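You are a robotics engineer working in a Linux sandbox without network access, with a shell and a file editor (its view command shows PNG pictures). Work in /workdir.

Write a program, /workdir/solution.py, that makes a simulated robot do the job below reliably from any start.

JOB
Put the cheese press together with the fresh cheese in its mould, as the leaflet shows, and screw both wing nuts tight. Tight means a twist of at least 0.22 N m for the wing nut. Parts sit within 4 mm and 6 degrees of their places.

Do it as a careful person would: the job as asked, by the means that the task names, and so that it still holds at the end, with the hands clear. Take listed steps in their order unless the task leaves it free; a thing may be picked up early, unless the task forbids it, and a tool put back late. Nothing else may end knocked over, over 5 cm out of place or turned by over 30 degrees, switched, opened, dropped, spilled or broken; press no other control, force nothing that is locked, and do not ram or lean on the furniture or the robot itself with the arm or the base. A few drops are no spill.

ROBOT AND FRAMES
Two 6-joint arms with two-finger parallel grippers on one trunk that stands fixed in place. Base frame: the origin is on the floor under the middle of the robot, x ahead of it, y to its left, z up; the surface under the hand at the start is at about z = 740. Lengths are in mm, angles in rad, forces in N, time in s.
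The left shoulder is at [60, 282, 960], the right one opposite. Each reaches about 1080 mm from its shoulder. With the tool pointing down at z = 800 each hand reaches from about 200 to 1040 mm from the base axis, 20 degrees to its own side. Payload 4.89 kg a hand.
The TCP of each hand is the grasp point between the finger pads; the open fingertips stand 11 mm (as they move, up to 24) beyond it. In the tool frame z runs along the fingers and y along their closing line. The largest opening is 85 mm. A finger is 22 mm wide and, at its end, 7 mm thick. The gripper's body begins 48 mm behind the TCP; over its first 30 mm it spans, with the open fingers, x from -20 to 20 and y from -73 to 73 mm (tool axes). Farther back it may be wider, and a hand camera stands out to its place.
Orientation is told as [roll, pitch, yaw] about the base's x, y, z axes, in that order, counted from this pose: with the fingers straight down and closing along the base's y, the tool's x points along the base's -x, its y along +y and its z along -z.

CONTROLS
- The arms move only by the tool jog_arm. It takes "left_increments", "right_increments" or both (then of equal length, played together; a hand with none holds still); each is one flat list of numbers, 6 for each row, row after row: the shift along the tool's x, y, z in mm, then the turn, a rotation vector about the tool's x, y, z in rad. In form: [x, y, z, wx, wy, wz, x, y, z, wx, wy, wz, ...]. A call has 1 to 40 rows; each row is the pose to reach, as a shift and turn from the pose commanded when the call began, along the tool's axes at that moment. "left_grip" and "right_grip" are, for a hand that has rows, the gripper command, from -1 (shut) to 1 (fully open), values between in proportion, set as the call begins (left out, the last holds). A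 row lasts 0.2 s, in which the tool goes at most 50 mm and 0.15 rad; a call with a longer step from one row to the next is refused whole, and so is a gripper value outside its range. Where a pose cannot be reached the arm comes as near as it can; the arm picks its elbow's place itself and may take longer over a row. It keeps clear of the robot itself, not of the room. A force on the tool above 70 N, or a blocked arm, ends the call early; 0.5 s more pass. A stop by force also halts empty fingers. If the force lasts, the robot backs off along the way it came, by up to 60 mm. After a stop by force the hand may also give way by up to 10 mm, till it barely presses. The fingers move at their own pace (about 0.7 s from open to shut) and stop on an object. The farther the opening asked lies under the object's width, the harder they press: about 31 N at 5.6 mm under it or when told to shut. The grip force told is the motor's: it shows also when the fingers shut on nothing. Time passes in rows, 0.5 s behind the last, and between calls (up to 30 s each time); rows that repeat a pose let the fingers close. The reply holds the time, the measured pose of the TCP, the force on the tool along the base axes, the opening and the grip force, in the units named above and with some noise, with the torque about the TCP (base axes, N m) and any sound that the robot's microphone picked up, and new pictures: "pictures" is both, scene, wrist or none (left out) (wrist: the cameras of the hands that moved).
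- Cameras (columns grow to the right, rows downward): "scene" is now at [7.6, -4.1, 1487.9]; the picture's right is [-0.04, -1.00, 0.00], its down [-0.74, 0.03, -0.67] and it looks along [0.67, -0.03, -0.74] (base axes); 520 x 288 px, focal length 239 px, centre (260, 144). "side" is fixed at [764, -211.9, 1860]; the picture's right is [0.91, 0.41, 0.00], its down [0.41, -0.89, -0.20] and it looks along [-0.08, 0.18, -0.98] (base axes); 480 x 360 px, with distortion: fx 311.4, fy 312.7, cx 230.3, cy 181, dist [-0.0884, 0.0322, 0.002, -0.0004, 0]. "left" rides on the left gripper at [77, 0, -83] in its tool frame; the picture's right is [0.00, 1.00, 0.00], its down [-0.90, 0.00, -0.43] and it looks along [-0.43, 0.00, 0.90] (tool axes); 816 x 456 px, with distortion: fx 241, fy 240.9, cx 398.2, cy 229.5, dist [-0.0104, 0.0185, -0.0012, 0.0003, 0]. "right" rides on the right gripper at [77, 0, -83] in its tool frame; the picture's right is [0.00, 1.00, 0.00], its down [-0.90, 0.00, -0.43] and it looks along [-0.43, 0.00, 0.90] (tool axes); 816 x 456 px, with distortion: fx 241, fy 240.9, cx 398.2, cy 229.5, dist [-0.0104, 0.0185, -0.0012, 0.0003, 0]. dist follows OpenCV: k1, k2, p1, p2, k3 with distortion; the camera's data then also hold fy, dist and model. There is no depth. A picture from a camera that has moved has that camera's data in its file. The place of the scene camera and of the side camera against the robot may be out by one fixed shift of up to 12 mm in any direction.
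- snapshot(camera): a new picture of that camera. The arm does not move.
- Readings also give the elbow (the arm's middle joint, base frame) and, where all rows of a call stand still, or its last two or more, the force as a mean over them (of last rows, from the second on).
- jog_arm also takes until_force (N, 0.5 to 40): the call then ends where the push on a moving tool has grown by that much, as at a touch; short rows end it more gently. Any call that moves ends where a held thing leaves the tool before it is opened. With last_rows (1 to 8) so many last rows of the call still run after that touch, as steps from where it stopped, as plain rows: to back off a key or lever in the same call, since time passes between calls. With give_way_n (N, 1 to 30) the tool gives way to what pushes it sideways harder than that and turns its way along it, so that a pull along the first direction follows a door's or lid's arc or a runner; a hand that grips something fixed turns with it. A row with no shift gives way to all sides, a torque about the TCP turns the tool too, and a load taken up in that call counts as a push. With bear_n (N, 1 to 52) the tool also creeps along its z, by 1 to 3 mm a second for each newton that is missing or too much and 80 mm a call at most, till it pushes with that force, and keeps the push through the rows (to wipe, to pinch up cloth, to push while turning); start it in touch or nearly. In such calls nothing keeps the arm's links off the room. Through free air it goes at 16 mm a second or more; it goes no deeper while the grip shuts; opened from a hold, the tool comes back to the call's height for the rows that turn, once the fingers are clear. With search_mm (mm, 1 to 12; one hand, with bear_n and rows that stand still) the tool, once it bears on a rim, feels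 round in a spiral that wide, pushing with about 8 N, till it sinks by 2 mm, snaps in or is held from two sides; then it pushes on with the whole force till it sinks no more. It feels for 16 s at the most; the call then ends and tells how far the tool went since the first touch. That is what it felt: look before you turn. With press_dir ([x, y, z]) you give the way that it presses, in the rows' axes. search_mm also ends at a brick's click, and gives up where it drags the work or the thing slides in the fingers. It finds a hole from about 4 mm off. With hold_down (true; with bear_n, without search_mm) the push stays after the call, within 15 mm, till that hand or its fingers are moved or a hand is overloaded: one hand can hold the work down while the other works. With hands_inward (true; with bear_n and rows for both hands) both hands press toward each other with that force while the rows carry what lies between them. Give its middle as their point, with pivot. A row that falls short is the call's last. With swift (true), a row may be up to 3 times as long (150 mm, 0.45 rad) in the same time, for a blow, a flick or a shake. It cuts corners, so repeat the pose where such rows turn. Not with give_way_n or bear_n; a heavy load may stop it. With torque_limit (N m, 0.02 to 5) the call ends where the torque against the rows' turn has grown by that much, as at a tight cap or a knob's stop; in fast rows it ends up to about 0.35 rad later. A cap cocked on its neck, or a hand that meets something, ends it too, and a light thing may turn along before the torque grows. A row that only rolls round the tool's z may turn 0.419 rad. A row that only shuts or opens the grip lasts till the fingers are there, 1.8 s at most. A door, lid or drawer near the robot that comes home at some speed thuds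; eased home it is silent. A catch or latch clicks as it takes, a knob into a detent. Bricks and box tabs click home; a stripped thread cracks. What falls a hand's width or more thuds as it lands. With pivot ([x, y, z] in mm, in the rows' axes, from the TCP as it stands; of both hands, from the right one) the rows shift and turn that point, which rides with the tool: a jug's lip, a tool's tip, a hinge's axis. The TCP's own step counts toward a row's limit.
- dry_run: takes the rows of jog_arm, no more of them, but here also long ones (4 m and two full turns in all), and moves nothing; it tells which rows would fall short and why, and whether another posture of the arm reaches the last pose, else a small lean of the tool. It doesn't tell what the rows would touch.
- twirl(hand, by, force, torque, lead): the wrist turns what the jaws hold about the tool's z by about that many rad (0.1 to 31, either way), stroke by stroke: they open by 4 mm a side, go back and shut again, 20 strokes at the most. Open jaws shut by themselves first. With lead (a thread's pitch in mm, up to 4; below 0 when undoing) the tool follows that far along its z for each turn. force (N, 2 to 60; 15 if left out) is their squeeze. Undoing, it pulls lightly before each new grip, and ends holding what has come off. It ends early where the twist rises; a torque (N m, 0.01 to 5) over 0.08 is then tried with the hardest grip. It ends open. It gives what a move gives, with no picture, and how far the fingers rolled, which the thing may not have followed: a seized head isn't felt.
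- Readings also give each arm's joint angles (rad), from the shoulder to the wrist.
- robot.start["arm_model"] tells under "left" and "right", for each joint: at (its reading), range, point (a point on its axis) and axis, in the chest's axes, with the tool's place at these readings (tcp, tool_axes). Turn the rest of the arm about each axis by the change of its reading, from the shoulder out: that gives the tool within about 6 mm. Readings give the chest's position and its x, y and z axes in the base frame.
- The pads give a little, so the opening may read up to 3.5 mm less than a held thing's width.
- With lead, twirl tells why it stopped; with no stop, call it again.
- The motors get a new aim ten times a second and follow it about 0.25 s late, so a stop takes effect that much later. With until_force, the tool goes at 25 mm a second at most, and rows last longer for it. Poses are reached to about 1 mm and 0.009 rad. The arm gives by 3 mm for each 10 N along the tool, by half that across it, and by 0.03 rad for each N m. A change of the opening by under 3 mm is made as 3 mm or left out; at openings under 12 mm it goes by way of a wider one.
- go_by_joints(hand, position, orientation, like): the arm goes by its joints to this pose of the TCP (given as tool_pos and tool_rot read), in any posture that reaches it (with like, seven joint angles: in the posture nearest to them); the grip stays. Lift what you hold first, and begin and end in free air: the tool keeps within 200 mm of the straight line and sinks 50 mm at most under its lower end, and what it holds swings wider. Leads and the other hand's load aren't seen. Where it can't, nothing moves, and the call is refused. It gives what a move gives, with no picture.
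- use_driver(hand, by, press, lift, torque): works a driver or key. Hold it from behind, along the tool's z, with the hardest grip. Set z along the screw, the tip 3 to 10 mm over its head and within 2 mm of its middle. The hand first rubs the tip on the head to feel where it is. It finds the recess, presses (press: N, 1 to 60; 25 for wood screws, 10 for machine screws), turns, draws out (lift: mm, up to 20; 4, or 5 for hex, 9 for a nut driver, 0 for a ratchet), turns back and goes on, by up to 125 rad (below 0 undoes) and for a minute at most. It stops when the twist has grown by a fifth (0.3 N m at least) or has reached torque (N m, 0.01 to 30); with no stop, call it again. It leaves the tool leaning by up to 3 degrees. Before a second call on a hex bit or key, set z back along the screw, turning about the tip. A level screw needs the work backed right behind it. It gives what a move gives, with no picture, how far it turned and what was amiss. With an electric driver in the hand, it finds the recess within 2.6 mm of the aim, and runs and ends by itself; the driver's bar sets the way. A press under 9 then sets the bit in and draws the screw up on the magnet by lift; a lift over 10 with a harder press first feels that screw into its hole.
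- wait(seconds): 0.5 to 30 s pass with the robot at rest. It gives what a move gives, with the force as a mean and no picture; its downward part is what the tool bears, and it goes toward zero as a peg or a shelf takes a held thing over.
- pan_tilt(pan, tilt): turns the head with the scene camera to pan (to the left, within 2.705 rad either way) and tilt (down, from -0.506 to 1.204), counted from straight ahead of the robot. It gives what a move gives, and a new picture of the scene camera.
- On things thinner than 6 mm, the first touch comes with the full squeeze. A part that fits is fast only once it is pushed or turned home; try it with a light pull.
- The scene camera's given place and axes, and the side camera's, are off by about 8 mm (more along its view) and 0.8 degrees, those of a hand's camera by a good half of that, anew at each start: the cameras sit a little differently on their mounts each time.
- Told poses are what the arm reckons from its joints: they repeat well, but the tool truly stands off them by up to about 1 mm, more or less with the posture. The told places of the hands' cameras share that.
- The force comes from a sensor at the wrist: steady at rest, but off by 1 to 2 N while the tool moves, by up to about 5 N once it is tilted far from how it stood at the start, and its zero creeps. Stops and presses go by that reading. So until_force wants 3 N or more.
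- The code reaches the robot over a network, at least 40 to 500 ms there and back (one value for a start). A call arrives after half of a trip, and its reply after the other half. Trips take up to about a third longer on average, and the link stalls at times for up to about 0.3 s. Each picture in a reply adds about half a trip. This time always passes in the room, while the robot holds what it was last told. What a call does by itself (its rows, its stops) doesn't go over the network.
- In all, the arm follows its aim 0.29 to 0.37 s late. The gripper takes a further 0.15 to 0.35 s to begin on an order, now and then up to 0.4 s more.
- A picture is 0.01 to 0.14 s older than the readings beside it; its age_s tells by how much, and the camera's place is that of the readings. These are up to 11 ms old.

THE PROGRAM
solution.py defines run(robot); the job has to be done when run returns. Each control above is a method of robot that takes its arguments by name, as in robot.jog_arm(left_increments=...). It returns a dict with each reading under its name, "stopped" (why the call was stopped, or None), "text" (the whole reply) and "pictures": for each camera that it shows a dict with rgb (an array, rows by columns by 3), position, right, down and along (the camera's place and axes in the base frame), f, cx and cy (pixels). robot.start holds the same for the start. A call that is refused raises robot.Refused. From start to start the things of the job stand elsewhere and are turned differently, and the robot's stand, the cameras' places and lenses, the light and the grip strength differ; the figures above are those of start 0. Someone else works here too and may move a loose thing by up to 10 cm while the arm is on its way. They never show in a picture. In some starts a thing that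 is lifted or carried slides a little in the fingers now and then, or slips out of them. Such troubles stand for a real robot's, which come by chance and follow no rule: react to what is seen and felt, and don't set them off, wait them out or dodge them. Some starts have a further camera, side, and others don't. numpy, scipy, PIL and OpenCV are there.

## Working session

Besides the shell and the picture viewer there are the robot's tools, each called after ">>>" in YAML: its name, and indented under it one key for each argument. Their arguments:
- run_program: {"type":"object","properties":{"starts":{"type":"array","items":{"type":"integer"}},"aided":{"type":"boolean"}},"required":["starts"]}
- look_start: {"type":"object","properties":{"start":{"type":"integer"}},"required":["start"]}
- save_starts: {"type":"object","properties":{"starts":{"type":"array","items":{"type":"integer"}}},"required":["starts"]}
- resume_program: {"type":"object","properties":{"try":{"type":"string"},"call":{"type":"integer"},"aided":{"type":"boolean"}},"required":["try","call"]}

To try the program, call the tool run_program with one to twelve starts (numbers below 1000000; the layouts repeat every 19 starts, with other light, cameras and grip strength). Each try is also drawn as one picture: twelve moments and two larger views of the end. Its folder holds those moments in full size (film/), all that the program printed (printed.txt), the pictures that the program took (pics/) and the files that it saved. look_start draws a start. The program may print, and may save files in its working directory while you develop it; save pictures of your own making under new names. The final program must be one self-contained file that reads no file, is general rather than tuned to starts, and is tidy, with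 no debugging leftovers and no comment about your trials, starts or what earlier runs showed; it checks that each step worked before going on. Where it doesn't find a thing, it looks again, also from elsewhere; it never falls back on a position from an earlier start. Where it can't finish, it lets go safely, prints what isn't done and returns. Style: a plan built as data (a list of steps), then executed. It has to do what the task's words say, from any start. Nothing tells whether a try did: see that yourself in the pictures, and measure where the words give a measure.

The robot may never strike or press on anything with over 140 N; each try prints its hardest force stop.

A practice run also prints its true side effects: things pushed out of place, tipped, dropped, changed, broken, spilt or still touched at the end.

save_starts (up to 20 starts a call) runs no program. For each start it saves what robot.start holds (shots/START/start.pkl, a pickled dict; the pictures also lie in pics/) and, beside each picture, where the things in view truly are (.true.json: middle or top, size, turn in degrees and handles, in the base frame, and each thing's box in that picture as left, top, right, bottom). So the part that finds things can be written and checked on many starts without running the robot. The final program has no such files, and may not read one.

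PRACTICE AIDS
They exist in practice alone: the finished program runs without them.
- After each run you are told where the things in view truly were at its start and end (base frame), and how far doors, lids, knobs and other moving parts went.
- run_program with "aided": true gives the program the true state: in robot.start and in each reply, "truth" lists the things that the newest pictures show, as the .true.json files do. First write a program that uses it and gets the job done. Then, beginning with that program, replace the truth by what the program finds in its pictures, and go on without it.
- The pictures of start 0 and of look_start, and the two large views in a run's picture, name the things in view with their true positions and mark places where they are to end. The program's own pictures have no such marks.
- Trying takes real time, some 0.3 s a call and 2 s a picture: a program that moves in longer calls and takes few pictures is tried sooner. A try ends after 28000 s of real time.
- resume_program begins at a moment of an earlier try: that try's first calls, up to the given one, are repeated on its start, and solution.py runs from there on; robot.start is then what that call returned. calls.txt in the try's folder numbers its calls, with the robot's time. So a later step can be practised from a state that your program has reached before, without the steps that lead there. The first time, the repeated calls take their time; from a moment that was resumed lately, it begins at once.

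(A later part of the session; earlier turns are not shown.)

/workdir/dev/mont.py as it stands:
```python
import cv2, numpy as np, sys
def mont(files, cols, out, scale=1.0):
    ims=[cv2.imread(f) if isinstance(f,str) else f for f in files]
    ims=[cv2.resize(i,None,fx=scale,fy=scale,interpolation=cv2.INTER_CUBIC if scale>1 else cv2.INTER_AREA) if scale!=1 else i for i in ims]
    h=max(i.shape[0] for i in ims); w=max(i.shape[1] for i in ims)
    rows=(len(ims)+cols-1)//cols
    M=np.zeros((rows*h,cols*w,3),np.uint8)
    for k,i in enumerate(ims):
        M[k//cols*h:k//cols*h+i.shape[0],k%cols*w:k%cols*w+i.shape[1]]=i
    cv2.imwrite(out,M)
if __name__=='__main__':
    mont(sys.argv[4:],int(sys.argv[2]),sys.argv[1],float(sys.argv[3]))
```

```bash
cd /workdir; cat src/a_geom.py src/b_arm.py src/c_parts.py
```

```text
"""Puts the cheese press together round the fresh cheese and screws both wing nuts tight.

Lengths are in mm, angles in rad, forces in N; places are in the robot's base frame unless a name says otherwise.
"""
import itertools
import math
from dataclasses import dataclass, field, replace
from functools import cached_property

import cv2
import numpy as np
from scipy.optimize import least_squares
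from scipy.spatial.transform import Rotation

PI = math.pi
rad = math.radians
UP = np.array([0.0, 0.0, 1.0])
TOOL_DOWN = np.diag([-1.0, 1.0, -1.0])
HANDS = ("left", "right")


class Trouble(Exception):
    """A step did not work out; it may be tried again."""


# ---------------------------------------------------------------- poses

def vec(*values):
    return np.array(values, float)


def unit(v):
    return v / np.maximum(np.linalg.norm(v, axis=-1, keepdims=True), 1e-12)


def wrap(angle, period=2 * PI):
    return (angle + period / 2) % period - period / 2


def heading(angle):
    return vec(math.cos(angle), math.sin(angle), 0)


def turn(rotvec):
    return Rotation.from_rotvec(rotvec).as_matrix()


def rotvec(matrix):
    return Rotation.from_matrix(matrix).as_rotvec()


@dataclass(frozen=True)
class Pose:
    """A place p and axes R (the columns); `a @ b` chains poses and `a(points)` carries points along."""
    p: np.ndarray
    R: np.ndarray = field(default_factory=lambda: np.eye(3))

    def __matmul__(self, other):
        return Pose(self.p + self.R @ other.p, self.R @ other.R)

    def __call__(self, points):
        return np.asarray(points, float) @ self.R.T + self.p

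    @property
    def inv(self):
        return Pose(-self.R.T @ self.p, self.R.T)

    @property
    def yaw(self):
        return math.atan2(self.R[1, 0], self.R[0, 0])

    @property
    def lean(self):
        return math.acos(np.clip(self.R[2, 2], -1, 1))

    def moved(self, shift):
        return Pose(self.p + shift, self.R)


def flat_pose(x, y, z, yaw=0.0):
    return Pose(vec(x, y, z), turn(UP * yaw))


def tool_axes(yaw, tilt):
    """Fingers down and the camera looking toward `yaw`; a tilt over 0 leans the hand that way, camera on top."""
    yaw, tilt = np.broadcast_arrays(yaw, tilt)
    return Rotation.from_euler("ZY", np.stack([yaw, tilt], -1)).as_matrix() @ TOOL_DOWN


def tool_pose(q):
    """The pose of a stance q = (x, y, z, yaw, tilt)."""
    return Pose(np.array(q[:3], float), tool_axes(q[3], q[4]))


def stance_of(pose):
    """The stance nearest to a pose whose closing line is about level."""
    yaw = math.atan2(-pose.R[0, 1], pose.R[1, 1])
    return vec(*pose.p, yaw, math.atan2(-pose.R[:, 2] @ heading(yaw), -pose.R[2, 2]))


def raised(q, height):
    return q + vec(0, 0, height, 0, 0)


def subdivide(stances, step, angle):
    """The stances of a polyline, filled in so that no step is longer or turns more than this."""
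    stances = np.asarray(stances, float)
    out = [stances[:1]]
    for a, b in zip(stances, stances[1:]):
        n = math.ceil(max(np.linalg.norm((b - a)[:3]) / step, np.linalg.norm((b - a)[3:]) / angle) - 1e-9)
        out.append(np.linspace(a, b, max(n, 1) + 1)[1:])
    return np.vstack(out)


@dataclass(frozen=True)
class Block:
    """An obstacle: a box whose upright edges may be rounded, up to a cylinder."""
    pose: Pose
    half: np.ndarray
    rounding: float = 0.0

    def distance(self, points):
        q = np.abs(self.pose.inv(points)) - self.half + (self.rounding, self.rounding, 0)
        x, y, z = q[..., 0], q[..., 1], q[..., 2]
        side = np.hypot(np.maximum(x, 0), np.maximum(y, 0)) + np.minimum(np.maximum(x, y), 0) - self.rounding
        return np.hypot(np.maximum(side, 0), np.maximum(z, 0)) + np.minimum(np.maximum(side, z), 0)

    def at(self, pose):
        return replace(self, pose=pose @ self.pose)


def box(xs, ys, zs):
    limits = np.array([xs, ys, zs], float)
    return Block(Pose(limits.mean(1)), np.ptp(limits, axis=1) / 2)


def drum(radius, zs, x=0.0, y=0.0):
    return replace(box((x - radius, x + radius), (y - radius, y + radius), zs), rounding=radius)


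def gaps(centres, radii, blocks, far=80.0):
    """How far each ball is from the nearest block, up to `far`."""
    points = centres.reshape(-1, 3)
    radii = np.broadcast_to(radii, centres.shape[:-1]).ravel()
    gap = np.full(len(points), far)
    x, y, z = (np.ascontiguousarray(c) for c in points.T)
    for block in blocks:
        (cx, cy, cz), (ex, ey, ez) = block.pose.p, np.abs(block.pose.R) @ block.half + far
        near = np.flatnonzero(np.abs(z - cz) < ez + radii)
        near = near[(np.abs(x[near] - cx) < ex + radii[near]) & (np.abs(y[near] - cy) < ey + radii[near])]
        gap[near] = np.minimum(gap[near], block.distance(points[near]) - radii[near])
    return gap.reshape(centres.shape[:-1])


# ---------------------------------------------------------------- the arm's build

SHOULDER = vec(60, -420, 960)  # of the right arm; the left one is its mirror image
UPPER_ARM, FOREARM, WRIST_LINK, SIDESTEP, WRIST_TO_TCP = 425.0, 392.0, 100.0, 134.0, 242.0
JOINT_RANGE = np.array([(-2.9, 2.9), (-1.6, 1.9), (0.3, 2.8), (-1.1, 4.7), (0.45, 2.7), (-2.98, 2.98)])
PALM = 48.0
FULL_OPENING = 85.0


def fingertip(opening):
    """How far the fingertips stand beyond the TCP; their linkage swings them out as they close."""
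    return 11 + 0.94 * (math.sqrt(57.15 ** 2 - (opening / 2 - 5) ** 2) - 43.1)


def hand_balls(opening):
    """Balls (x, y, z, radius) that fill the gripper, its camera and the last joint, in the tool frame."""
    tip, pad = fingertip(opening), opening / 2
    finger = []
    for back in (3.5, 9, 15, 22, 29, 36):
        r = 3.3 + back / 12
        finger += [(x * (11 - r), pad + r, tip - back, r) for x in (-1, 0, 1)]
    knuckle, joint = vec(pad + 8, tip - 45), vec(pad + 23, tip - 51)
    for x in (-11, 11):
        finger += [(x, *(knuckle + s * (vec(13, -77) - knuckle)), 9) for s in (0, 0.3, 0.6)]
    finger += [(x, *joint, 9) for x in (-5, 5)]
    finger += [(0, *(joint + s * (vec(58, -84 + (85 - opening) / 4) - joint)), 14) for s in (0.5, 1)]
    finger += [(0, 18, -68, 20), (0, 40, -80, 18), (-40, 8, -101, 24)]
    middle = [(0, 0, -68, 20), (0, 0, -95, 40), (0, 0, -125, 40), (52, 0, -105, 20), (80, 0, -100, 23)]
    middle += [(0, 0, z, 44) for z in (-160, -200, -240, -268)]
    return np.vstack([finger, np.array(finger) * (1, -1, 1, 1), middle])


def arm_posture(side, stances):
    """For each stance: the six joint angles, and balls (centres, radii) that fill the arm up to the wrist."""
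    flip = -1.0 if side == "left" else 1.0
    mirror = vec(1, flip, 1)
    R = tool_axes(stances[:, 3] * flip, stances[:, 4])
    x, z = R[:, :, 0], R[:, :, 2]
    wrist = stances[:, :3] * mirror - WRIST_TO_TCP * z - SHOULDER
    q1 = np.arctan2(wrist[:, 1], wrist[:, 0]) - np.arcsin(SIDESTEP / np.hypot(*wrist.T[:2]).clip(SIDESTEP))
    out = np.stack([np.cos(q1), np.sin(q1), 0 * q1], -1)
    across = np.cross(UP, out)
    link = unit(np.cross(z, across))
    fore_end = wrist - WRIST_LINK * link - SIDESTEP * across
    ahead, high = (fore_end * out).sum(1), fore_end[:, 2]
    q4 = np.arccos(((ahead ** 2 + high ** 2 - UPPER_ARM ** 2 - FOREARM ** 2) / (2 * UPPER_ARM * FOREARM)).clip(-1, 1))
    q2 = np.arctan2(ahead, high) - np.arctan2(FOREARM * np.sin(q4), UPPER_ARM + FOREARM * np.cos(q4))
    q5 = q2 + q4 + np.arctan2(link[:, 2], (link * out).sum(1))
    q6 = np.arccos((z * across).sum(1).clip(-1, 1))
    q7 = np.arctan2((x * np.cross(link, z)).sum(1), -(x * link).sum(1))
    elbow = UPPER_ARM * (out * np.sin(q2)[:, None] + UP * np.cos(q2)[:, None])
    balls = [(wrist - d * link, 44) for d in (50, 95, 128)]
    balls += [(fore_end + d * across, 46) for d in (-22, 20, 60, 100)]
    balls += [(elbow + s * (fore_end - elbow) + 7 * across, 44) for s in np.linspace(0.1, 0.9, 9)]
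    balls += [(elbow + d * across, 64) for d in (0, 70, 145)]
    balls += [(s * elbow + 138 * across, 58) for s in (0.25, 0.45, 0.65, 0.85)]
    centres = (np.stack([c for c, _ in balls], 1) + SHOULDER) * mirror
    return np.stack([q1, q2, q4, q5, q6, q7], -1), centres, np.array([r for _, r in balls], float)


def within_reach(joints):
    return ((joints > JOINT_RANGE[:, 0]) & (joints < JOINT_RANGE[:, 1])).all(-1)


def wound(side, q):
    """The same stance, with its yaw counted so that the last joint gets there within its range."""
    joints = arm_posture(side, q[None])[0][0]
    near = (joints[0] - joints[5]) * (-1 if side == "left" else 1)
    return vec(*q[:3], near + wrap(q[3] - near), q[4])


# ---------------------------------------------------------------- the parts, each with its origin under its middle

class Solid:
    """A convex prism or cone stump: the outline `low` at the bottom and `high` at the top, anticlockwise."""

    def __init__(self, low, high, smooth=False):
        self.corners = np.vstack([low, high])
        next_low, next_high = np.roll(low, -1, 0), np.roll(high, -1, 0)
        sides = unit(np.cross(next_low - low, high - low))
        top = np.tile(unit(np.cross(high[1] - high[0], high[2] - high[1])), (len(low), 1))
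        self.normals = np.vstack([sides, top[:1], -top[:1]])
        self.offsets = (self.normals * np.vstack([low, high[:1], low[:1]])).sum(1)
        self.starts, self.ends = np.vstack([low, high, low]), np.vstack([next_low, next_high, high])
        self.face_a, self.face_b = np.vstack([sides] * 3), np.vstack([-top, top, np.roll(sides, 1, 0)])
        self.sharp = np.repeat([True, True, not smooth], len(low))

    def hides(self, points, eye):
        """Which of the points lie behind or inside this solid, seen from the eye."""
        depth = self.offsets - points @ self.normals.T - 0.3
        rate = (eye - points) @ self.normals.T
        cross = depth / np.where(np.abs(rate) < 1e-9, 1e-9, rate)
        return np.where(rate < 0, cross, 0).max(1, initial=0) < np.where(rate < 0, 1, cross).min(1, initial=1)


def circle(radius, z, x=0.0):
    angles = np.linspace(0, 2 * PI, int(np.clip(12 + radius, 16, 44)), endpoint=False)
    return np.stack([x + radius * np.cos(angles), radius * np.sin(angles), z + 0 * angles], -1)


def rectangle(half_x, half_y, z):
    return np.array([(half_x, -half_y, z), (half_x, half_y, z), (-half_x, half_y, z), (-half_x, -half_y, z)], float)


def rounded_square(half, corner, z):
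    return np.array([(half - corner) * math.sqrt(2) * heading(PI / 4 + k * PI / 2) + corner * heading((k + s) * PI / 2) + UP * z
                     for k in range(4) for s in (0, 1 / 3, 2 / 3, 1)])


def cylinder(radius, z0, z1, x=0.0, top_radius=None):
    low = circle(radius, z0)
    high = low * ((top_radius or radius) / radius) * (1, 1, 0) + UP * z1
    return Solid(low + (x, 0, 0), high + (x, 0, 0), smooth=True)


def slab(half_x, half_y, z0, z1):
    return Solid(rectangle(half_x, half_y, z0), rectangle(half_x, half_y, z1))


def wing(side):
    outline = np.array([(8, 0, 1), (8, 0, 14), (12, 0, 24), (19.5, 0, 24), (21.5, 0, 22), (21.5, 0, 8.3)])
    return Solid(*((outline + (0, y, 0)) * (side, side, 1) for y in (-2, 2)))


@dataclass(eq=False)
class Kind:
    name: str
    half: tuple          # half length, half width
    height: float
    colour: tuple        # its red and blue hue (see View.hues), their spreads, its least and most light
    symmetry: float = 0  # the turn about its axis after which it looks the same; 0 for round things
    solids: list = None
    marks: list = ()     # closed outlines on its upper faces, such as holes
    blocks: list = None  # the room it takes up

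    def __post_init__(self):
        (a, b), h = self.half, self.height
        self.solids = self.solids or [slab(a, b, 0, h) if self.symmetry else cylinder(a, 0, h)]
        self.blocks = self.blocks or [box((-a, a), (-b, b), (0, h)) if self.symmetry else drum(a, (0, h))]
        self.middle = UP * h / 2
        self.radius = math.hypot(a, b) if self.symmetry else a
        self.extent = max(np.linalg.norm(solid.corners - self.middle, axis=1).max() for solid in self.solids)

    def resting(self, pitch, under=0.0):
        """Its pose when it rests pitched by so much, its middle over the origin."""
        R = turn((0, pitch, 0)) @ turn(UP * PI / 2 * (self is NUT))
        low = min(((solid.corners - self.middle) @ R[2]).min() for solid in self.solids)
        return Pose(UP * (under - low) - R @ self.middle, R)

    def balls(self):
        """Balls (x, y, z, radius) round the part, for carrying it clear of other things."""
        (a, b), h = self.half, self.height
        r = min(b, h / 2, 12)
        spread = [np.linspace(-(s - r), s - r, math.ceil(2 * (s - r) / r) + 1) for s in (a, b, h / 2)]
        points = np.array(list(itertools.product(*spread)))
        if not self.symmetry:
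            points[:, :2] *= np.minimum(1, (a - r + 1e-6) / (np.hypot(*points.T[:2]) + 1e-6))[:, None]
        return np.c_[points + self.middle, np.full(len(points), r * 1.2)]


ROD_APART, ROD_TOP, BASE_TOP = 85.0, 237.0, 31.0
RODS = (-ROD_APART, ROD_APART)

WOOD = (0.32, -0.49, 0.13, 0.2, 4.2, 5.3)
WHITE = (0.0, 0.0, 0.08, 0.08, 4.2, 6.0)
STEEL = (-0.01, 0.04, 0.09, 0.1, 4.0, 6.0)

BASE = Kind("press base", (110, 75), BASE_TOP, WOOD, PI,
            solids=[slab(110, 75, 0, 28)] + [cylinder(4, 28, ROD_TOP - 1, x) for x in RODS],
            blocks=[box((-110, 110), (-75, 75), (0, BASE_TOP + 8))] + [drum(4, (0, ROD_TOP), x) for x in RODS])
TRAY = Kind("whey tray", (55.5, 55.5), 20, STEEL, PI / 2,
            solids=[Solid(rounded_square(54, 7.5, 0), rounded_square(54.5, 7.5, 20), smooth=True)])
STRAINER = Kind("strainer", (38.5, 38.5), 18, (0.22, -1.05, 0.16, 0.4, 4.0, 5.5),
                solids=[cylinder(38.4, 0, 17.3)], marks=[circle(34.6, 17.3)])
MOULD = Kind("mould", (34, 34), 64, WHITE, solids=[cylinder(34, 0, 63.3)], marks=[circle(30.8, 63.3)])
CHEESE = Kind("cheese", (28.5, 28.5), 42, (0.025, -0.09, 0.07, 0.09, 4.5, 6.0), solids=[cylinder(28, 0, 41)])
FOLLOWER = Kind("follower", (30, 30), 34, (-0.53, -0.36, 0.22, 0.24, 3.7, 5.2),
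                solids=[cylinder(29.8, 0, 9.5), cylinder(8.8, 9.5, 33)], blocks=[drum(30, (0, 10)), drum(9, (0, 34))])
PUSHER = Kind("pusher block", (20, 20), 46, (0.31, -0.16, 0.17, 0.17, 3.0, 4.4),
              solids=[cylinder(19.8, 0, 45.7)], marks=[circle(9.6, 45.7)])
BAR = Kind("bar", (105, 18), 18, WOOD, PI, solids=[slab(104.8, 17.8, 0, 17)], marks=[circle(4.7, 17.5, x) for x in RODS])
SPACER = Kind("spacer", (13, 13), 14, WHITE, solids=[cylinder(13.1, 0, 13.5)], marks=[circle(4.5, 13.5)])
SPRING = Kind("spring", (9.5, 9.5), 38, STEEL, solids=[cylinder(9.2, 0, 36.5)], marks=[circle(6.7, 36.5)])
COLLAR = Kind("collar", (13, 13), 8, (0.22, -0.8, 0.15, 0.28, 3.8, 5.2),
              solids=[cylinder(12, 0, 7, top_radius=13.1)], marks=[circle(4.5, 7)])
NUT = Kind("wing nut", (21.5, 9.5), 24, (0.95, -0.02, 0.42, 0.22, 3.0, 4.8), PI,
           solids=[cylinder(9.3, 0, 14.5), wing(1), wing(-1)])
BOARD = Kind("board", (42.5, 42.5), 10, (0.24, -0.38, 0.13, 0.2, 4.4, 5.5), PI / 2)


@dataclass(eq=False)
class Thing:
    kind: Kind
    pose: Pose
    fitted: bool = False  # put in its place in the press

    @property
    def centre(self):
        return self.pose(self.kind.middle)

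    def blocks(self):
        return [block.at(self.pose) for block in self.kind.blocks]

    def may_hide(self, other, eye):
        a, b = self.centre - eye, other.centre - eye
        spans = sum(math.atan2(t.kind.extent, np.linalg.norm(v)) for t, v in ((self, a), (other, b)))
        return unit(a) @ unit(b) > math.cos(1.3 * spans)


# ---------------------------------------------------------------- the work place, counted from the middle of the mat

TABLE_Z = 740.0
MAT_HALF, TABLE_HALF = vec(196.5, 490.5), vec(228.5, 522.5)
MAT_COLOUR, FRAME_COLOUR = vec(62, 73, 97), vec(163, 122, 71)
MAT = Kind("mat", MAT_HALF, 0, (-0.17, 0.27, 0.13, 0.13, 3.7, 4.8), PI, solids=[slab(*MAT_HALF, -0.1, 0)])
SHEET = Pose(vec(0, 0, 0), turn((0, rad(30.5), 0))) @ Pose(vec(1, 0, 154.5))
LEAFLET = Kind("leaflet", (80, 213.5), 266, (0.02, -0.03, 0.1, 0.1, 4.4, 6.0), 2 * PI,
               solids=[Solid(*(SHEET(rectangle(1, 213.5, z)) for z in (-154.5, 154.5)))],
               blocks=[Block(SHEET, vec(1, 213.5, 154.5)), box((75, 200), (-214, 214), (0, 125)),
                       box((130, 200), (-214, 214), (0, 220))])
ROOM = [box((-229, 229), (-523, 523), (-60, 0)),          # table
        box((238, 500), (-800, 1200), (-740, 1500)),      # back wall
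        box((-1500, 500), (-800, -535), (-740, 1500)),    # side wall with the door
        drum(28, (208, 264), -330, -520),                 # door knob
        box((-600, 229), (523, 1200), (-60, 0)),          # the next table
        box((-450, 229), (590, 1200), (0, 110)),          # what lies on it
        box((-20, 229), (680, 1200), (0, 280))]           # its leaflet
UNSEEN = box((-229, 229), (-523, 523), (0, 275))          # nothing on the table stands higher


class World:
    """What is known of the table and the things on it."""

    def __init__(self):
        self.table = None
        self.things = []
        self.surveyed = False

    def blocks(self, without=()):
        blocks = [block.at(self.table) for block in ROOM + ([] if self.surveyed else [UNSEEN])]
        return blocks + [block for thing in self.things if thing not in without for block in thing.blocks()]

    def every(self, kind):
        return [thing for thing in self.things if thing.kind is kind]
```

```bash
cd /workdir; cat src/d_view.py src/d_w_fit.py
```

```text
# ---------------------------------------------------------------- pictures and cameras

def told_pose(picture):
    """The camera's pose as the robot tells it: x to the picture's right, y down, z ahead."""
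    u, _, v = np.linalg.svd(np.array([picture["right"], picture["down"], picture["along"]], float).T)
    return Pose(vec(*picture["position"]), u @ v)


class View:
    """A picture with the lens and the pose it was taken from."""

    def __init__(self, picture, camera=None, opening=None):
        self.rgb = np.ascontiguousarray(picture["rgb"], np.uint8)
        self.focal = vec(picture["f"], picture.get("fy", picture["f"]))
        self.centre = vec(picture["cx"], picture["cy"])
        self.dist = vec(*picture.get("dist", [0] * 5))
        self.told = told_pose(picture)
        self.camera, self.opening = camera, opening

    @property
    def pose(self):
        return self.told @ self.camera.correction if self.camera else self.told

    @property
    def tool(self):
        return self.told @ self.camera.mount.inv

    def project(self, points):
        """Pixels of points in the base frame; points that the lens can't see land far outside."""
        local = self.pose.inv(points)
        x, y = (local[..., i] / np.maximum(local[..., 2], 1) for i in (0, 1))
        k1, k2, p1, p2, k3 = self.dist
        r2 = np.minimum(x * x + y * y, 5)
        scale = 1 + r2 * (k1 + r2 * (k2 + r2 * k3))
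        x, y = x * scale + 2 * p1 * x * y + p2 * (r2 + 2 * x * x), y * scale + 2 * p2 * x * y + p1 * (r2 + 2 * y * y)
        return np.where(local[..., 2:] > 1, np.stack([x, y], -1) * self.focal + self.centre, -1e4).clip(-1e4, 1e4)

    def sight_lines(self, pixels):
        """Unit rays through these pixels, in the camera's own frame."""
        matrix = np.vstack([np.c_[np.diag(self.focal), self.centre], UP])
        flat = cv2.undistortPointsIter(np.reshape(pixels, (-1, 1, 2)).astype(float), matrix, self.dist, None, None, (3, 30, 1e-6))
        return unit(np.c_[flat[:, 0], np.ones(len(flat))])

    def balanced(self):
        return cv2.GaussianBlur((self.rgb * self.camera.gains).astype(np.float32), (0, 0), 0.6)

    @cached_property
    def hues(self):
        """For each pixel the logarithms of red to green, of blue to green, and of green."""
        r, g, b = cv2.split(np.log(self.balanced() + 4))
        return cv2.merge([r - g, b - g, g])

    @cached_property
    def slopes(self):
        """The products of the colour gradient's parts: xx, xy, yy."""
        x, y = (cv2.Scharr(self.balanced(), cv2.CV_32F, *d, scale=1 / 32) for d in ((1, 0), (0, 1)))
        return cv2.merge([(x * x).mean(2), (x * y).mean(2), (y * y).mean(2)])

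    @cached_property
    def unhidden(self):
        return self.open_area()

    def fill(self, mask, points, value):
        """Paints the outline round these points into the mask."""
        points = points[self.pose.inv(points)[:, 2] > 10]
        if len(points) > 2:
            hull = cv2.convexHull(self.project(points).astype(np.float32))
            cv2.fillConvexPoly(mask, np.round(hull * 8).astype(np.int32), value, shift=3)

    def open_area(self, border=2):
        """A mask of the pixels that the hand itself does not cover."""
        mask = np.ones(self.rgb.shape[:2], np.uint8)
        if self.camera:
            for corners in hand_outlines(self.opening):
                self.fill(mask, self.tool(corners), 0)
        return cv2.erode(mask, np.ones((2 * border + 1,) * 2, np.uint8), borderValue=0)

    def plan_view(self, image, frame, half, cell):
        """The image as seen from above on the xy plane of `frame`: rows along x, columns along y."""
        xs, ys = (np.arange(-int(h / cell), int(h / cell) + 1) * cell for h in half)
        grid = np.stack(np.meshgrid(xs, ys, 0.0, indexing="ij"), -1)[:, :, 0]
        return cv2.remap(image, self.project(frame(grid)).astype(np.float32), None, cv2.INTER_LINEAR)


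def hand_outlines(opening):
    """The corners of convex pieces that cover the gripper as its camera sees it, in the tool frame."""
    tip, pad = fingertip(opening), opening / 2
    pieces = [(11, [(pad, tip), (pad + 7, tip), (pad + 13, tip - 38), (pad, tip - 38)]),
              (14, [(pad, tip - 38), (pad + 13, tip - 38), (pad + 32, tip - 47), (pad + 32, tip - 57), (pad, tip - 51)]),
              (20, [(pad + 1, tip - 40), (pad + 14, tip - 41), (30, -75), (5, -75)]),
              (14, [(pad + 32, tip - 49), (72, -85), (45, -85), (pad + 16, tip - 52)])]
    fingers = [np.array([(x, y * side, z) for x in (-half, half) for y, z in outline])
               for half, outline in pieces for side in (-1, 1)]
    return fingers + [np.vstack([rectangle(20, 30, -PALM), circle(37, -72)])]


class HandCamera:
    """A hand's camera. It never sits exactly where the robot tells, so its true place is worked out from its pictures."""

    def __init__(self, picture, tool):
        self.mount = tool.inv @ told_pose(picture)
        self.correction = Pose(vec(0, 0, 0))
        self.gains = np.ones(3)

    def view(self, picture, opening):
        return View(picture, self, opening)

    def balance(self, views, table):
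        """Sets the colour gains that give the mat and its frame their known colours."""
        above = np.array([view.plan_view(view.rgb, table, TABLE_HALF, 5.0) for view in views], float)
        inner = np.zeros(above.shape[1:3], bool)
        inner[7:-7, 7:-7] = True
        red, blue = above[..., 0], above[..., 2]
        mat, frame = above[inner & (blue > 1.2 * red) & (blue > 35)], above[~inner & (red > 1.7 * blue)]
        self.gains = (MAT_COLOUR + FRAME_COLOUR) / (np.median(mat, 0) + np.median(frame, 0))

    def calibrate(self, views):
        """Shifts and turns the camera on its mount till the sight lines to the same spots in different views meet."""
        sift = cv2.SIFT_create(nfeatures=1500, contrastThreshold=0.012, enable_precise_upscale=True)
        spots = []
        for view in views:
            keys, looks = sift.detectAndCompute(cv2.cvtColor(view.rgb, cv2.COLOR_RGB2GRAY), view.open_area(22))
            spots.append((view.sight_lines([key.pt for key in keys]), looks))
        pairs = []
        for i, j in itertools.combinations(range(len(views)), 2):
            for best, second in cv2.BFMatcher().knnMatch(spots[i][1], spots[j][1], k=2):
                if best.distance < 0.72 * second.distance:
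                    pairs.append((i, j, *spots[i][0][best.queryIdx], *spots[j][0][best.trainIdx]))
        pairs = np.reshape(pairs, (-1, 8))
        places, axes = np.array([v.told.p for v in views]), np.array([v.told.R for v in views])

        def misses(x, pairs):
            i, j = pairs[:, :2].astype(int).T
            eyes, turned = places + axes @ x[:3], axes @ turn(x[3:] / 1000)
            a, b = np.einsum("nij,nj->ni", turned[i], pairs[:, 2:5]), np.einsum("nij,nj->ni", turned[j], pairs[:, 5:])
            between, normal = eyes[j] - eyes[i], np.cross(a, b)
            size = np.linalg.norm(normal, axis=1) + 1e-9
            ranges = np.array([(np.cross(between, ray) * normal).sum(1) / size ** 2 for ray in (b, a)])
            return (normal * between).sum(1) / size / np.hypot(*ranges) * views[0].focal[0], ranges.min(0)

        x = np.zeros(6)
        for limit, scale in ((14, 3), (4, 0.8), (1.5, 0.3)):
            miss, distance = misses(x, pairs)
            good = pairs[(np.abs(miss) < limit) & (distance > 70) & (distance < 1500)]
            if len(good) < 100:
                return False
            x = least_squares(lambda x: np.r_[misses(x, good)[0], x / 50], x, loss="cauchy", f_scale=scale).x
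        self.correction = Pose(x[:3], turn(x[3:] / 1000))
        self.stats = len(good), np.median(abs(misses(x, good)[0]))
        return True


def find_table(views):
    """Roughly where the middle of the blue mat lies, from its border with the wooden frame."""
    cell, half = 5.0, (480, 850)
    x, y = np.meshgrid(*(np.arange(-int(h / cell), int(h / cell) + 1) * cell for h in TABLE_HALF), indexing="ij")
    outside = np.maximum(np.abs(x) - MAT_HALF[0], np.abs(y) - MAT_HALF[1])
    mat, frame = (-20 < outside) & (outside < 0), (0 < outside) & (outside < 20)
    border = (mat / mat.sum() - frame / frame.sum()).astype(np.float32)
    blueness = [np.log((v.rgb[..., 2] + 8.0) / (v.rgb[..., 0] + 8.0)).clip(-0.8, 0.6).astype(np.float32) for v in views]
    best = (0, None)
    for yaw in np.radians(np.arange(-15, 15.5)):
        guess = flat_pose(650, -50, TABLE_Z, yaw)
        above = sum(view.plan_view(image, guess, half, cell) for view, image in zip(views, blueness))
        _, score, _, (j, i) = cv2.minMaxLoc(cv2.matchTemplate(above, border, cv2.TM_CCORR))
        if score > best[0]:
            best = (score, guess @ Pose(vec(i * cell - half[0] - x[0, 0], j * cell - half[1] - y[0, 0], 0)))
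    if best[0] < 0.2:
        raise Trouble("the table is not in view")
    return best[1]


# ---------------------------------------------------------------- fitting a part's shape to pictures

def sample(image, pixels):
    """The image's values at these pixels; 0 outside it."""
    flat = np.asarray(pixels, np.float32).reshape(-1, 2)
    padded = np.resize(flat, (len(flat) // 1000 + 1, 1000, 2))
    values = cv2.remap(image, padded, None, cv2.INTER_LINEAR).reshape(-1, *image.shape[2:])
    return values[:len(flat)].reshape(*pixels.shape[:-1], *image.shape[2:])


def likeness(kind, hues):
    """From 0 to 1: how well these hues (see View.hues) suit the kind's colour."""
    red, blue, red_spread, blue_spread, darkest, brightest = kind.colour
    light = np.minimum(hues[..., 2] - darkest, brightest - hues[..., 2])
    off = ((hues[..., 0] - red) / red_spread) ** 2 + ((hues[..., 1] - blue) / blue_spread) ** 2
    return (1 / (1 + off * off) * (light / 0.25 + 1).clip(0, 1)).astype(np.float32)


class Outline:
    """Points along the edges of a thing that a view should show, with the way across each edge in the picture."""

    def __init__(self, thing, view, others=(), spacing=2.5):
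        kind, pose = thing.kind, thing.pose
        self.view, eye = view, pose.inv(view.pose.p)
        edges = [(m, np.roll(m, -1, 0), np.zeros(len(m))) for m in kind.marks if eye[2] > m[0, 2]]
        for solid in kind.solids:
            a, b = (((eye - solid.starts) * face).sum(1) > 0 for face in (solid.face_a, solid.face_b))
            shown = (a != b) | (a & solid.sharp)
            outward = np.sign(np.cross(solid.starts - eye, solid.ends - eye) @ (eye - solid.corners.mean(0)))
            edges.append((solid.starts[shown], solid.ends[shown], (outward * (a != b))[shown]))
        starts, ends, outward = (np.concatenate(column) for column in zip(*edges))
        lengths = np.linalg.norm(np.cross(unit(starts - eye), unit(ends - eye)), axis=1) * view.focal[0] + 1e-6
        along = np.interp(np.arange(spacing / 2, lengths.sum(), spacing), np.r_[0, lengths.cumsum()], np.arange(len(lengths) + 1))
        edge = along.astype(int)
        points = starts[edge] + (ends - starts)[edge] * (along - edge)[:, None]
        shown = ~np.any([solid.hides(points, eye) for solid in kind.solids], 0)
        self.expected = int(shown.sum())
        pixels = view.project(pose(points))
        shown &= sample(view.unhidden, pixels) > 0
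        for other in others:
            for solid in other.kind.solids if other is not thing and other.may_hide(thing, view.pose.p) else ():
                shown[shown] = ~solid.hides(other.pose.inv(pose(points[shown])), other.pose.inv(view.pose.p))
        edge, self.points, self.pixels = edge[shown], pose(points[shown]), pixels[shown]
        way = unit(view.project(self.points + unit(ends - starts)[edge] @ pose.R.T) - self.pixels)
        self.rim = outward[edge] != 0
        self.across = way[:, ::-1] * (1, -1) * np.where(outward[edge] < 0, 1, -1)[:, None]

    def shifts(self, frame):
        """How far the pixels move for each mm along and each rad about the frame's axes: (points, 2, 6)."""
        steps = [axis for axis in frame.R.T] + [np.cross(axis, self.points - frame.p) for axis in frame.R.T]
        return np.stack([(self.view.project(self.points + 0.01 * step) - self.pixels) * 100 for step in steps], -1)

    def contrast(self, pixels):
        """The colour gradient across the edges, and along them, at pixels of shape (..., points, 2)."""
        xx, xy, yy = np.moveaxis(sample(self.view.slopes, pixels), -1, 0)
        x, y = self.across.T
        across = (x * x * xx + 2 * x * y * xy + y * y * yy).clip(0)
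        return np.sqrt(across), np.sqrt((xx + yy - across).clip(0))

    def evidence(self, kind, pixels):
        """For each point how much it looks like an edge, and how well the colours inside and outside of it suit."""
        across, along = self.contrast(pixels)
        inside, outside = (likeness(kind, sample(self.view.hues, pixels + self.across * d)) for d in (-2.0, 2.5))
        return (across - along) / (across + along + 3), np.where(self.rim, inside, 0), np.where(self.rim, outside, 0)


def nudged(pose, frame, step):
    """The pose after a shift along and a turn about the frame's axes."""
    return frame @ Pose(step[:3], turn(step[3:])) @ frame.inv @ pose


def outlines(thing, views, others, spacing=2.5):
    found = (Outline(thing, view, others, spacing) for view in views)
    return [outline for outline in found if len(outline.points) >= max(8, 0.2 * outline.expected)]


def search(thing, views, reach, axes=np.eye(3), others=()):
    """The thing at the best of a grid of poses, out to `reach` (3 shifts along and 3 turns about the axes)."""
    frame = Pose(thing.centre, axes)
    lines = outlines(thing, views, others, max(3.0, thing.kind.radius / 6))
    if not lines:
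        return thing
    shifts = [line.shifts(frame) for line in lines]
    pixels_moved = np.sqrt((np.concatenate(shifts) ** 2).sum(1).mean(0)) * reach
    cell = max(1.3, (np.prod(2 * pixels_moved[pixels_moved > 1]) / 1500) ** (1 / max(1, (pixels_moved > 1).sum())))
    grid = np.array(list(itertools.product(*(np.linspace(-r, r, 2 * int(n) + 1) if n >= 1 else [0.0]
                                             for r, n in zip(reach, pixels_moved / cell + 0.5)))))
    score = 0
    for line, shift in zip(lines, shifts):
        edge, inside, outside = line.evidence(thing.kind, line.pixels + np.einsum("pij,gj->gpi", shift, grid))
        score += (edge + 0.5 * (inside - outside)).sum(1)
    return replace(thing, pose=nudged(thing.pose, frame, grid[np.argmax(score)]))


def refine(thing, views, doubt, axes=np.eye(3), others=(), prior=None):
    """The thing with its edges drawn onto those of the pictures; `doubt` is how far off its prior pose may be."""
    free, prior = np.flatnonzero(doubt), prior or thing.pose
    for width in (3.0, 2.0, 1.5, 1.5):
        frame = Pose(thing.centre, axes)
        rows, misses, weights = [], [], []
        for line in outlines(thing, views, others):
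            offsets = np.arange(-width - 0.5, width + 0.51, 0.5)
            strength = line.contrast(line.pixels + offsets[:, None, None] * line.across)[0]
            peaks = (strength[1:-1] >= strength[:-2]) & (strength[1:-1] > strength[2:])
            best = (peaks * strength[1:-1] / (1 + (offsets[1:-1, None] / width) ** 2)).argmax(0) + 1
            a, b, c = (np.take_along_axis(strength, best[None] + k, 0)[0] for k in (-1, 0, 1))
            misses.append(offsets[best] + (0.25 * (c - a) / np.maximum(2 * b - a - c, 1e-6)).clip(-0.25, 0.25))
            weights.append(peaks.any(0) * b * b / (b * b + 25) / (1 + len(b) / 60))
            rows.append(np.einsum("pi,pij->pj", line.across, line.shifts(frame))[:, free])
        if not rows:
            break
        rows, misses, weights = (np.concatenate(x) for x in (rows, misses, weights))
        back = np.r_[prior(thing.kind.middle) - frame.p, rotvec(prior.R @ thing.pose.R.T)].reshape(2, 3) @ axes
        pull, step = np.diag(np.asarray(doubt, float)[free] ** -2), np.zeros(6)
        for _ in range(5):
            w = weights / (1 + ((misses - rows @ step[free]) / (0.35 * width)) ** 2)
            step[free] = np.linalg.solve((rows.T * w) @ rows + pull, (rows.T * w) @ misses + pull @ back.ravel()[free])
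        thing = replace(thing, pose=nudged(thing.pose, frame, step))
    return thing


def match(thing, views, others=()):
    """From 0 to about 1: how well the pictures bear the thing out. None if they can't show it."""
    lines = outlines(thing, views, others)
    if not lines:
        return None
    edge, inside, outside = (np.concatenate(x) for x in zip(*(line.evidence(thing.kind, line.pixels) for line in lines)))
    rim = np.concatenate([line.rim for line in lines])
    if rim.sum() < 5:
        return None
    return max(0.0, edge[rim].mean()) * math.sqrt(max(0.0, (inside - outside / 2)[rim].mean())) / 0.7
```

```bash
cd /workdir; cat src/d_x_find.py src/e_hand.py; cat dev/mk.sh dev/L.py dev/d1.py
```

```text
# ---------------------------------------------------------------- finding things on the table

SURE = 0.42  # the least match that counts as seen
ON_TABLE = (1, 1, 0, 0, 0, 1)


def rests(kind, tipped):
    """The ways a thing may rest (pitch, height of what is under it); with `tipped`, also those after a fall."""
    ways = [(0, 0)]
    if kind is CHEESE:
        ways += [(0, BOARD.height), (rad(18), 0)]
    if kind is NUT or tipped and kind in (MOULD, CHEESE, PUSHER, SPACER, SPRING, COLLAR):
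        ways += [(PI / 2, 0)]
    return ways


def best_views(thing, views, others, count=4):
    """The views that show the most of the thing."""
    if len(views) <= count:
        return views
    shown = [len(Outline(thing, view, others, 4.0).points) for view in views]
    return [views[i] for i in np.argsort(shown)[::-1][:count]]


def settle(thing, views, others=(), reach=7.0):
    """A thing at rest, fitted to the views from a pose that is about right; and how well it then matches."""
    kind, lying = thing.kind, thing.pose.lean > 0.15
    views = best_views(thing, views, others)
    spin = min(0.2, 1.2 * reach / kind.radius) if kind.symmetry or lying else 0
    doubt, axes = vec(reach, reach, 0, 0, 0, spin), np.eye(3)
    thing = search(thing, views, doubt, others=others)
    if kind is CHEESE and lying and len(views) > 1:
        doubt[2:5] = 2, 0.1, 0.1
    if kind is NUT and lying:
        axes = turn(UP * math.atan2(*thing.pose.R[1::-1, 2]))
        doubt[3] = 0.25
    thing = refine(thing, views, doubt, axes, others)
    return thing, match(thing, views, others) or 0.0


def colour_map(kind, views, world, frame, half, cell):
    """From -1 to 1 for each cell of a level plane: whether it has the kind's colour, where nothing known explains it."""
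    total = weight = 0
    for view in views:
        ground = MAT_HALF - 2 if kind in (BASE, BAR, BOARD) else TABLE_HALF + 5
        usable = np.zeros_like(view.unhidden)
        for y in np.arange(-0.9, 1, 0.2):
            view.fill(usable, world.table(rectangle(ground[0], ground[1] / 10, 0) + (0, y * ground[1], 0)), 1)
        for thing in world.things:
            for solid in thing.kind.solids:
                view.fill(usable, thing.pose(solid.corners), 0)
        usable = cv2.erode(usable & view.unhidden, np.ones((3, 3), np.uint8)).astype(np.float32)
        seen = view.plan_view(cv2.merge([usable * (2 * likeness(kind, view.hues) - 1), usable]), frame, half, cell)
        xs, ys = ((np.arange(n) - n // 2) * cell - eye for n, eye in zip(seen.shape[:2], frame.inv(view.pose.p)))
        nearness = (500.0 ** 2 / (xs[:, None] ** 2 + ys ** 2 + frame.inv(view.pose.p)[2] ** 2)) ** 2
        total, weight = total + seen[..., 0] * nearness, weight + seen[..., 1] * nearness
    return (total / (weight + 0.15)).astype(np.float32)


def footprint(kind, pose, cell):
    """A filter that answers to the kind's outline, seen from above, amid other colours."""
    size = int((kind.radius + kind.height / 2 + 14) / cell)
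    inside = np.zeros((2 * size + 1,) * 2, np.uint8)
    for solid in kind.solids:
        cv2.fillConvexPoly(inside, cv2.convexHull(np.round(pose(solid.corners)[:, 1::-1] / cell + size).astype(np.int32)), 1)
    away = cv2.distanceTransform(1 - inside, cv2.DIST_L2, 3) * cell
    around = (away > 3) & (away < 13)
    return (inside / inside.sum() - 0.6 * around / around.sum()).astype(np.float32)


def detect(kind, views, world, count=1, tipped=False, near=None):
    """Up to `count` things of the kind that the views show and the world doesn't hold yet; `near` narrows the search."""
    cell = 4.0 if kind.radius > 50 else 2.0
    frame, half = world.table, TABLE_HALF + 20
    if near is not None:
        frame, half = Pose(vec(*near[:2], frame.p[2]), frame.R), vec(150, 150) + kind.radius
    guesses = []
    for pitch, under in rests(kind, tipped):
        rest = kind.resting(pitch, under)
        colours = colour_map(kind, views, world, frame.moved(rest(kind.middle)), half, cell)
        period = 2 * PI if pitch else kind.symmetry
        for yaw in np.arange(0, period or 1e-3, min(0.52, 9 / kind.radius) if kind is not CHEESE else 0.79):
            pose = flat_pose(0, 0, 0, yaw) @ rest
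            score = cv2.filter2D(colours, -1, footprint(kind, pose, cell), borderType=cv2.BORDER_CONSTANT)
            for _ in range(count + 2):
                _, top, _, (j, i) = cv2.minMaxLoc(score)
                cv2.circle(score, (j, i), int(max(20, kind.half[1]) / cell), -1, -1)
                guesses.append((top, frame @ pose.moved(vec(i - score.shape[0] // 2, j - score.shape[1] // 2, 0) * cell)))
    guesses = sorted((guess for guess in guesses if guess[0] > 0.1), key=lambda guess: -guess[0])
    tried = []
    for _, pose in guesses:
        guess = Thing(kind, pose)
        rivals = sum(np.linalg.norm(guess.centre - thing.centre) < 25 for thing, _ in tried)
        if rivals < (12 if kind is CHEESE else 7) and len(tried) < 16 + 10 * count:
            tried.append(settle(guess, views, world.things))
    found = []
    for thing, quality in sorted(tried, key=lambda pair: -pair[1]):
        thing.quality = quality
        if quality > SURE and all(np.linalg.norm(thing.centre - other.centre) > 1.2 * kind.half[1] + 6 for other in found):
            found.append(thing)
    return found[:count + EXTRA]
EXTRA = 0


def fit_table(views, table):
    mat = search(Thing(MAT, table), views, vec(24, 24, 0, 0, 0, 0.03))
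    return refine(mat, views, vec(20, 20, 3, 0, 0, 0.03)).pose


def find_leaflet(views, table):
    """The leaflet leans toward the back wall, somewhere over the table's right half."""
    guesses = (Thing(LEAFLET, table @ flat_pose(x, y, 0)) for x in range(-70, 91, 40) for y in (-315, -275))
    fits = [settle(search(guess, best_views(guess, views, ()), vec(22, 22, 0, 0, 0, 0.05)), views) for guess in guesses]
    return max(fits, key=lambda pair: pair[1])


# ---------------------------------------------------------------- moving a hand

class Dropped(Trouble):
    """The held thing has left the fingers."""


class Hand:
    """One arm: moves it by stances (x, y, z, yaw, tilt), clear of all that is known, and looks through its camera."""

    MARGIN = 18.0

    def __init__(self, robot, side, world):
        self.robot, self.side, self.world = robot, side, world
        self.other = None
        self.reading = robot.start
        self.aim = self.measured
        self.q = wound(side, stance_of(self.aim))
        self.opening = FULL_OPENING
        self.camera = HandCamera(robot.start["pictures"][side], self.aim)
        self.thing = None  # what it holds,
        self.hold = None   # and that thing's pose in the tool frame

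    # readings

    def read(self, name):
        return self.reading[f"{self.side}_{name}"]

    @property
    def measured(self):
        return Pose(vec(*self.read("tool_pos")), Rotation.from_euler("xyz", self.read("tool_rot")).as_matrix() @ TOOL_DOWN)

    @property
    def width(self):
        return self.read("gripper_width")

    def look(self):
        return self.camera.view(self.robot.snapshot(camera=self.side)["pictures"][self.side], self.width)

    # keeping clear

    def clearance(self, stances, opening=None, without=(), load=None):
        """The least gap of arm, hand and load (a thing and its hold) at each stance; very low where out of reach."""
        stances = np.atleast_2d(stances)
        joints, arm, arm_radii = arm_posture(self.side, stances)
        balls = hand_balls(self.opening if opening is None else opening)
        if load:
            carried = load[0].kind.balls()
            balls = np.vstack([balls, np.c_[load[1](carried[:, :3]), carried[:, 3]]])
            without = (*without, load[0])
        hand = np.einsum("nij,kj->nki", tool_axes(stances[:, 3], stances[:, 4]), balls[:, :3]) + stances[:, None, :3]
        blocks = self.world.blocks(without) + self.other.outline()
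        gap = gaps(np.concatenate([arm, hand], 1), np.r_[arm_radii, balls[:, 3]], blocks, far=2 * self.MARGIN).min(1)
        return np.where(within_reach(joints), gap, -1000.0)

    def outline(self):
        """This arm as an obstacle to the other one."""
        _, centres, radii = arm_posture(self.side, self.q[None])
        balls = [*zip(centres[0, ::2], radii[::2] + 15), (self.aim(UP * -40), 85), (self.aim(UP * -130), 105)]
        return [drum(r, (c[2] - r, c[2] + r), *c[:2]) for c, r in balls]

    def find_way(self, goal, lowest):
        """A path that keeps as low as what lies under it allows, and between its ends no lower than `lowest`."""
        load = self.thing and (self.thing, self.hold)
        ends = self.clearance([self.q, goal], load=load)
        if ends[1] < -100:
            raise Trouble("that place is out of reach")

        def clear(path):
            steps = subdivide(path, 8, 0.05)
            away = np.linalg.norm((steps[:, None] - [self.q, goal]) * (1, 1, 1, 60, 200), axis=2)
            needed = np.minimum(np.minimum(ends, 6) - 1.5 + (away - 25).clip(0) / 12, self.MARGIN / 2).min(1)
            return (self.clearance(steps, load=load) >= needed).all()

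        if np.linalg.norm((goal - self.q)[:2]) < 25 and clear([self.q, goal]):
            return [goal]
        chance = np.random.default_rng(0)
        for attempt in range(40):
            between = []
            for share in np.linspace(0, 1, min(2, (attempt + 7) // 8) + 2)[1:-1]:
                q = self.q + (goal - self.q) * (share + chance.uniform(-0.5, 0.5, 5)).clip(0, 1)
                between.append(vec(*(q[:2] + chance.normal(0, 30 + 3 * attempt, 2)), 0, q[3], q[4] * chance.random()))
            route = subdivide(np.array([self.q, *between, goal]) * (1, 1, 0, 1, 1), 18, 0.1)
            heights = lowest + np.arange(0, max(1160 - lowest, 60), 20.0)
            grid = route[:, None] + heights[:, None] * (0, 0, 1, 0, 0)
            free = self.clearance(grid.reshape(-1, 5), load=load).reshape(len(route), -1)
            free = free >= np.minimum(self.MARGIN, free.max(1, keepdims=True) - 1)
            floor = heights[free.argmax(1)]
            floor[[0, -1]] = np.maximum(floor[[0, -1]], (self.q[2], goal[2]))
            apart = np.abs(np.arange(len(route))[:, None] - np.arange(len(route)))
            for profile in ((floor - 30 * (apart - 1).clip(0)).max(1), np.full(len(route), floor.max())):
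                path = [self.q, *(route + profile[:, None] * (0, 0, 1, 0, 0)), goal]
                if clear(path):
                    return path[1:]
        raise Trouble("no clear way there")

    # moving

    def jog(self, poses, opening=None, **options):
        """One call of the arm through these poses; keeps count of what it has been told."""
        rows = [self.aim.inv @ pose for pose in poses]
        options[f"{self.side}_increments"] = [float(v) for row in rows for v in (*row.p, *rotvec(row.R))]
        if opening is not None:
            self.opening = float(np.clip(opening, 0, FULL_OPENING))
            options[f"{self.side}_grip"] = 2 * self.opening / FULL_OPENING - 1
        self.reading = self.robot.jog_arm(**options)
        stopped, start, now = self.reading["stopped"], self.aim, self.measured
        if stopped and "row's line" in stopped:
            way = unit(poses[-1].p - start.p)
            self.aim = Pose(start.p + way * ((now.p - start.p) @ way), poses[-1].R)
        elif stopped or {"bear_n", "give_way_n"} & set(options):
            self.aim = now
        else:
            self.aim = poses[-1]
        self.q = wound(self.side, stance_of(self.aim))
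        if stopped and "left the tool" in stopped:
            raise Dropped("it has slipped out of the fingers")
        return stopped

    def move(self, *stances, step=36.0, angle=0.135, rest=0, **options):
        """Goes through the stances in straight lines. Returns why it stopped short, if it did."""
        rows = subdivide([self.q, *stances], step, angle)[1:]
        rows = np.vstack([rows] + [rows[-1:]] * rest)
        while len(rows):
            turned = np.linalg.norm(rows[:40, 3:] - self.q[3:], axis=1)
            count = int(np.argmax(np.r_[turned > 3.0, True]))
            stopped = self.jog([tool_pose(q) for q in rows[:count]], **options)
            if stopped:
                return stopped
            rows = rows[count:]
        return None

    def go(self, *stances, **options):
        """A move through free air, which has to arrive. What it falls short by is allowed for in the next one."""
        stopped = self.move(*stances, **options)
        miss = self.aim.inv @ self.measured
        if stopped or np.linalg.norm(miss.p) > 6 or np.linalg.norm(rotvec(miss.R)) > 0.06:
            self.aim = self.measured
            self.q = wound(self.side, stance_of(self.aim))
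            raise Trouble(f"the {self.side} arm did not get there ({stopped})")
        self.aim = self.aim @ Pose(miss.p / 2, turn(rotvec(miss.R) / 2))

    def travel(self, goal, lowest=TABLE_Z + 110, **options):
        path = self.find_way(wound(self.side, goal), lowest)
        self.go(*thinned([self.q, *path]), rest=1, step=26.0 if self.thing else 36.0, **options)

    def set_opening(self, opening):
        self.jog([self.aim], opening)


def thinned(path):
    """The corners of a path, without its start and the points that lie on a straight stretch."""
    path = np.array(path)
    path = path[np.r_[True, np.abs(np.diff(path, axis=0)).max(1) > 1e-6]]
    ways = unit(np.diff(path, axis=0) * (1, 1, 1, 200, 200))
    return [*path[1:-1][(ways[:-1] * ways[1:]).sum(1) < 0.9999], path[-1]]
#!/bin/bash
cd /workdir; cat src/[a-z]_*.py "$@" > solution.py; python -m py_compile solution.py
"""load the program's sources and the collected data"""
import sys,glob,pickle,time; sys.path.insert(0,'/workdir/dev')
for _f in sorted(glob.glob('/workdir/src/[a-z]_*.py')): exec(compile(open(_f).read(),_f,'exec'))
from mont import mont
np.set_printoptions(precision=2,suppress=True,linewidth=170)
NAMES={'cheese press base':BASE,'whey tray':TRAY,'mould strainer':STRAINER,'cheese mould':MOULD,'fresh cheese':CHEESE,'press follower':FOLLOWER,'pusher block':PUSHER,'press bar':BAR,'spring spacer':SPACER,'press spring':SPRING,'brass collar':COLLAR,'wing nut':NUT}
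SETS={int(f.split('start')[1].split('/')[0]):f for f in sorted(glob.glob('/workdir/runs/0[12][09]_start*/data.pkl'))}
def told_tool(st,h): return Pose(vec(*st[h+'_tool_pos']),Rotation.from_euler('xyz',st[h+'_tool_rot']).as_matrix()@TOOL_DOWN)
def load(n,cal=True):
    D=pickle.load(open(SETS[n],'rb')); st=D['start']
    cams={h:HandCamera(st['pictures'][h],told_tool(st,h)) for h in HANDS}
    V=[]
    for s in D['shots']:
        v=cams[s['side']].view(s['pic'],s['w']); v.tag=s['tag']; v.side=s['side']; v.truth=s['truth']; v.q=s['q']; V.append(v)
    if cal:
        C=pickle.load(open('/workdir/dev/cals.pkl','rb'))
        T=find_table([View(p) for p in st['pictures'].values()]); st['table']=T
        for h in HANDS: cams[h].correction=Pose(*C[n,h]); cams[h].balance([v for v in V if v.side==h and v.tag=='survey'],T)
    return st,cams,V
def tpose(t):
    k=NAMES[t['name']]; P=flat_pose(*t['centre'][:2],t['foot_top_z'][0] if k is CHEESE else 740,rad(t['yaw']))
    if k is NUT and t['tilt']>45: R=P.R@turn((PI/2,0,0)); P=Pose(vec(*t['centre'])-R@k.middle,R)
    return k,P
def crop(v,p,half,size,img=None):
    c=v.project(p); r=half*241/np.linalg.norm(v.pose.p-p); s=size/(2*r)
    M=np.array([[s,0,size/2-s*c[0]],[0,s,size/2-s*c[1]]])
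    return cv2.warpAffine((v.rgb if img is None else img)[:,:,::-1],M,(size,size),flags=cv2.INTER_CUBIC),M
def own(v):
    c=[t for t in v.truth if NAMES[t['name']].name==v.tag]
    return min(c,key=lambda t:np.linalg.norm(vec(*t['centre'])[:2]-v.q[:2])) if c else None
def overlay(v,t,size=200,half=None,others=()):
    im,M=crop(v,t.centre,half or t.kind.radius*1.2+12,size); o=Outline(t,v,others)
    for p,a,r in zip(o.pixels,o.across,o.rim):
        q=M@np.r_[p,1]; cv2.circle(im,(int(q[0]*8),int(q[1]*8)),6,(0,255,0) if r else (255,0,255),-1,cv2.LINE_AA,3)
    return im
def things_of(v): return [Thing(*tpose(t)) for t in v.truth]
from L import *
EXTRA=1
ORDER=[(BASE,1),(TRAY,1),(MOULD,1),(CHEESE,1),(BAR,1),(BOARD,1),(STRAINER,1),(FOLLOWER,1),(PUSHER,1),(NUT,2),(SPACER,2),(SPRING,2),(COLLAR,2)]
for n in map(int,sys.argv[1:]):
    st,cams,V=load(n); S=[v for v in V if v.tag=='survey']; t0=time.time()
    W=World(); W.table=fit_table(S,st['table']); lf,q=find_leaflet(S,W.table); W.things.append(lf)
    line=f'{n} table {W.table.p.round(1)} {math.degrees(W.table.yaw):.2f} leaf {W.table.inv(lf.pose.p)[:2].round()} {math.degrees(lf.pose.yaw):.1f} q{q:.2f} t{time.time()-t0:.0f}|'
    T={(t['name'],tuple(t['centre'])):t for v in S for t in v.truth}.values()
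    for k,c in ORDER:
        f=detect(k,S,W,c); W.things+=f[:c]; line+=f' {k.name[:4]}'
        if len(f)<c: line+=' MISSING'
        for i,t in enumerate(f):
            e=min([np.linalg.norm(t.centre[:2+(k is CHEESE)]-x['centre'][:2+(k is CHEESE)]) for x in T if NAMES[x['name']] is k] or [0])
            line+=f' {t.quality:.2f}'+('(x)' if i>=c else f'[{e:.0f}!]' if e>3 else '')
            if k is CHEESE and i==0: line+=f'^{math.degrees(t.pose.lean):.0f}'
    print(line,f'{time.time()-t0:.0f}s',flush=True)
    pickle.dump((W.table.p,W.table.R,[(t.kind.name,t.pose.p,t.pose.R) for t in W.things]),open(f'world{n}.pkl','wb'))
```

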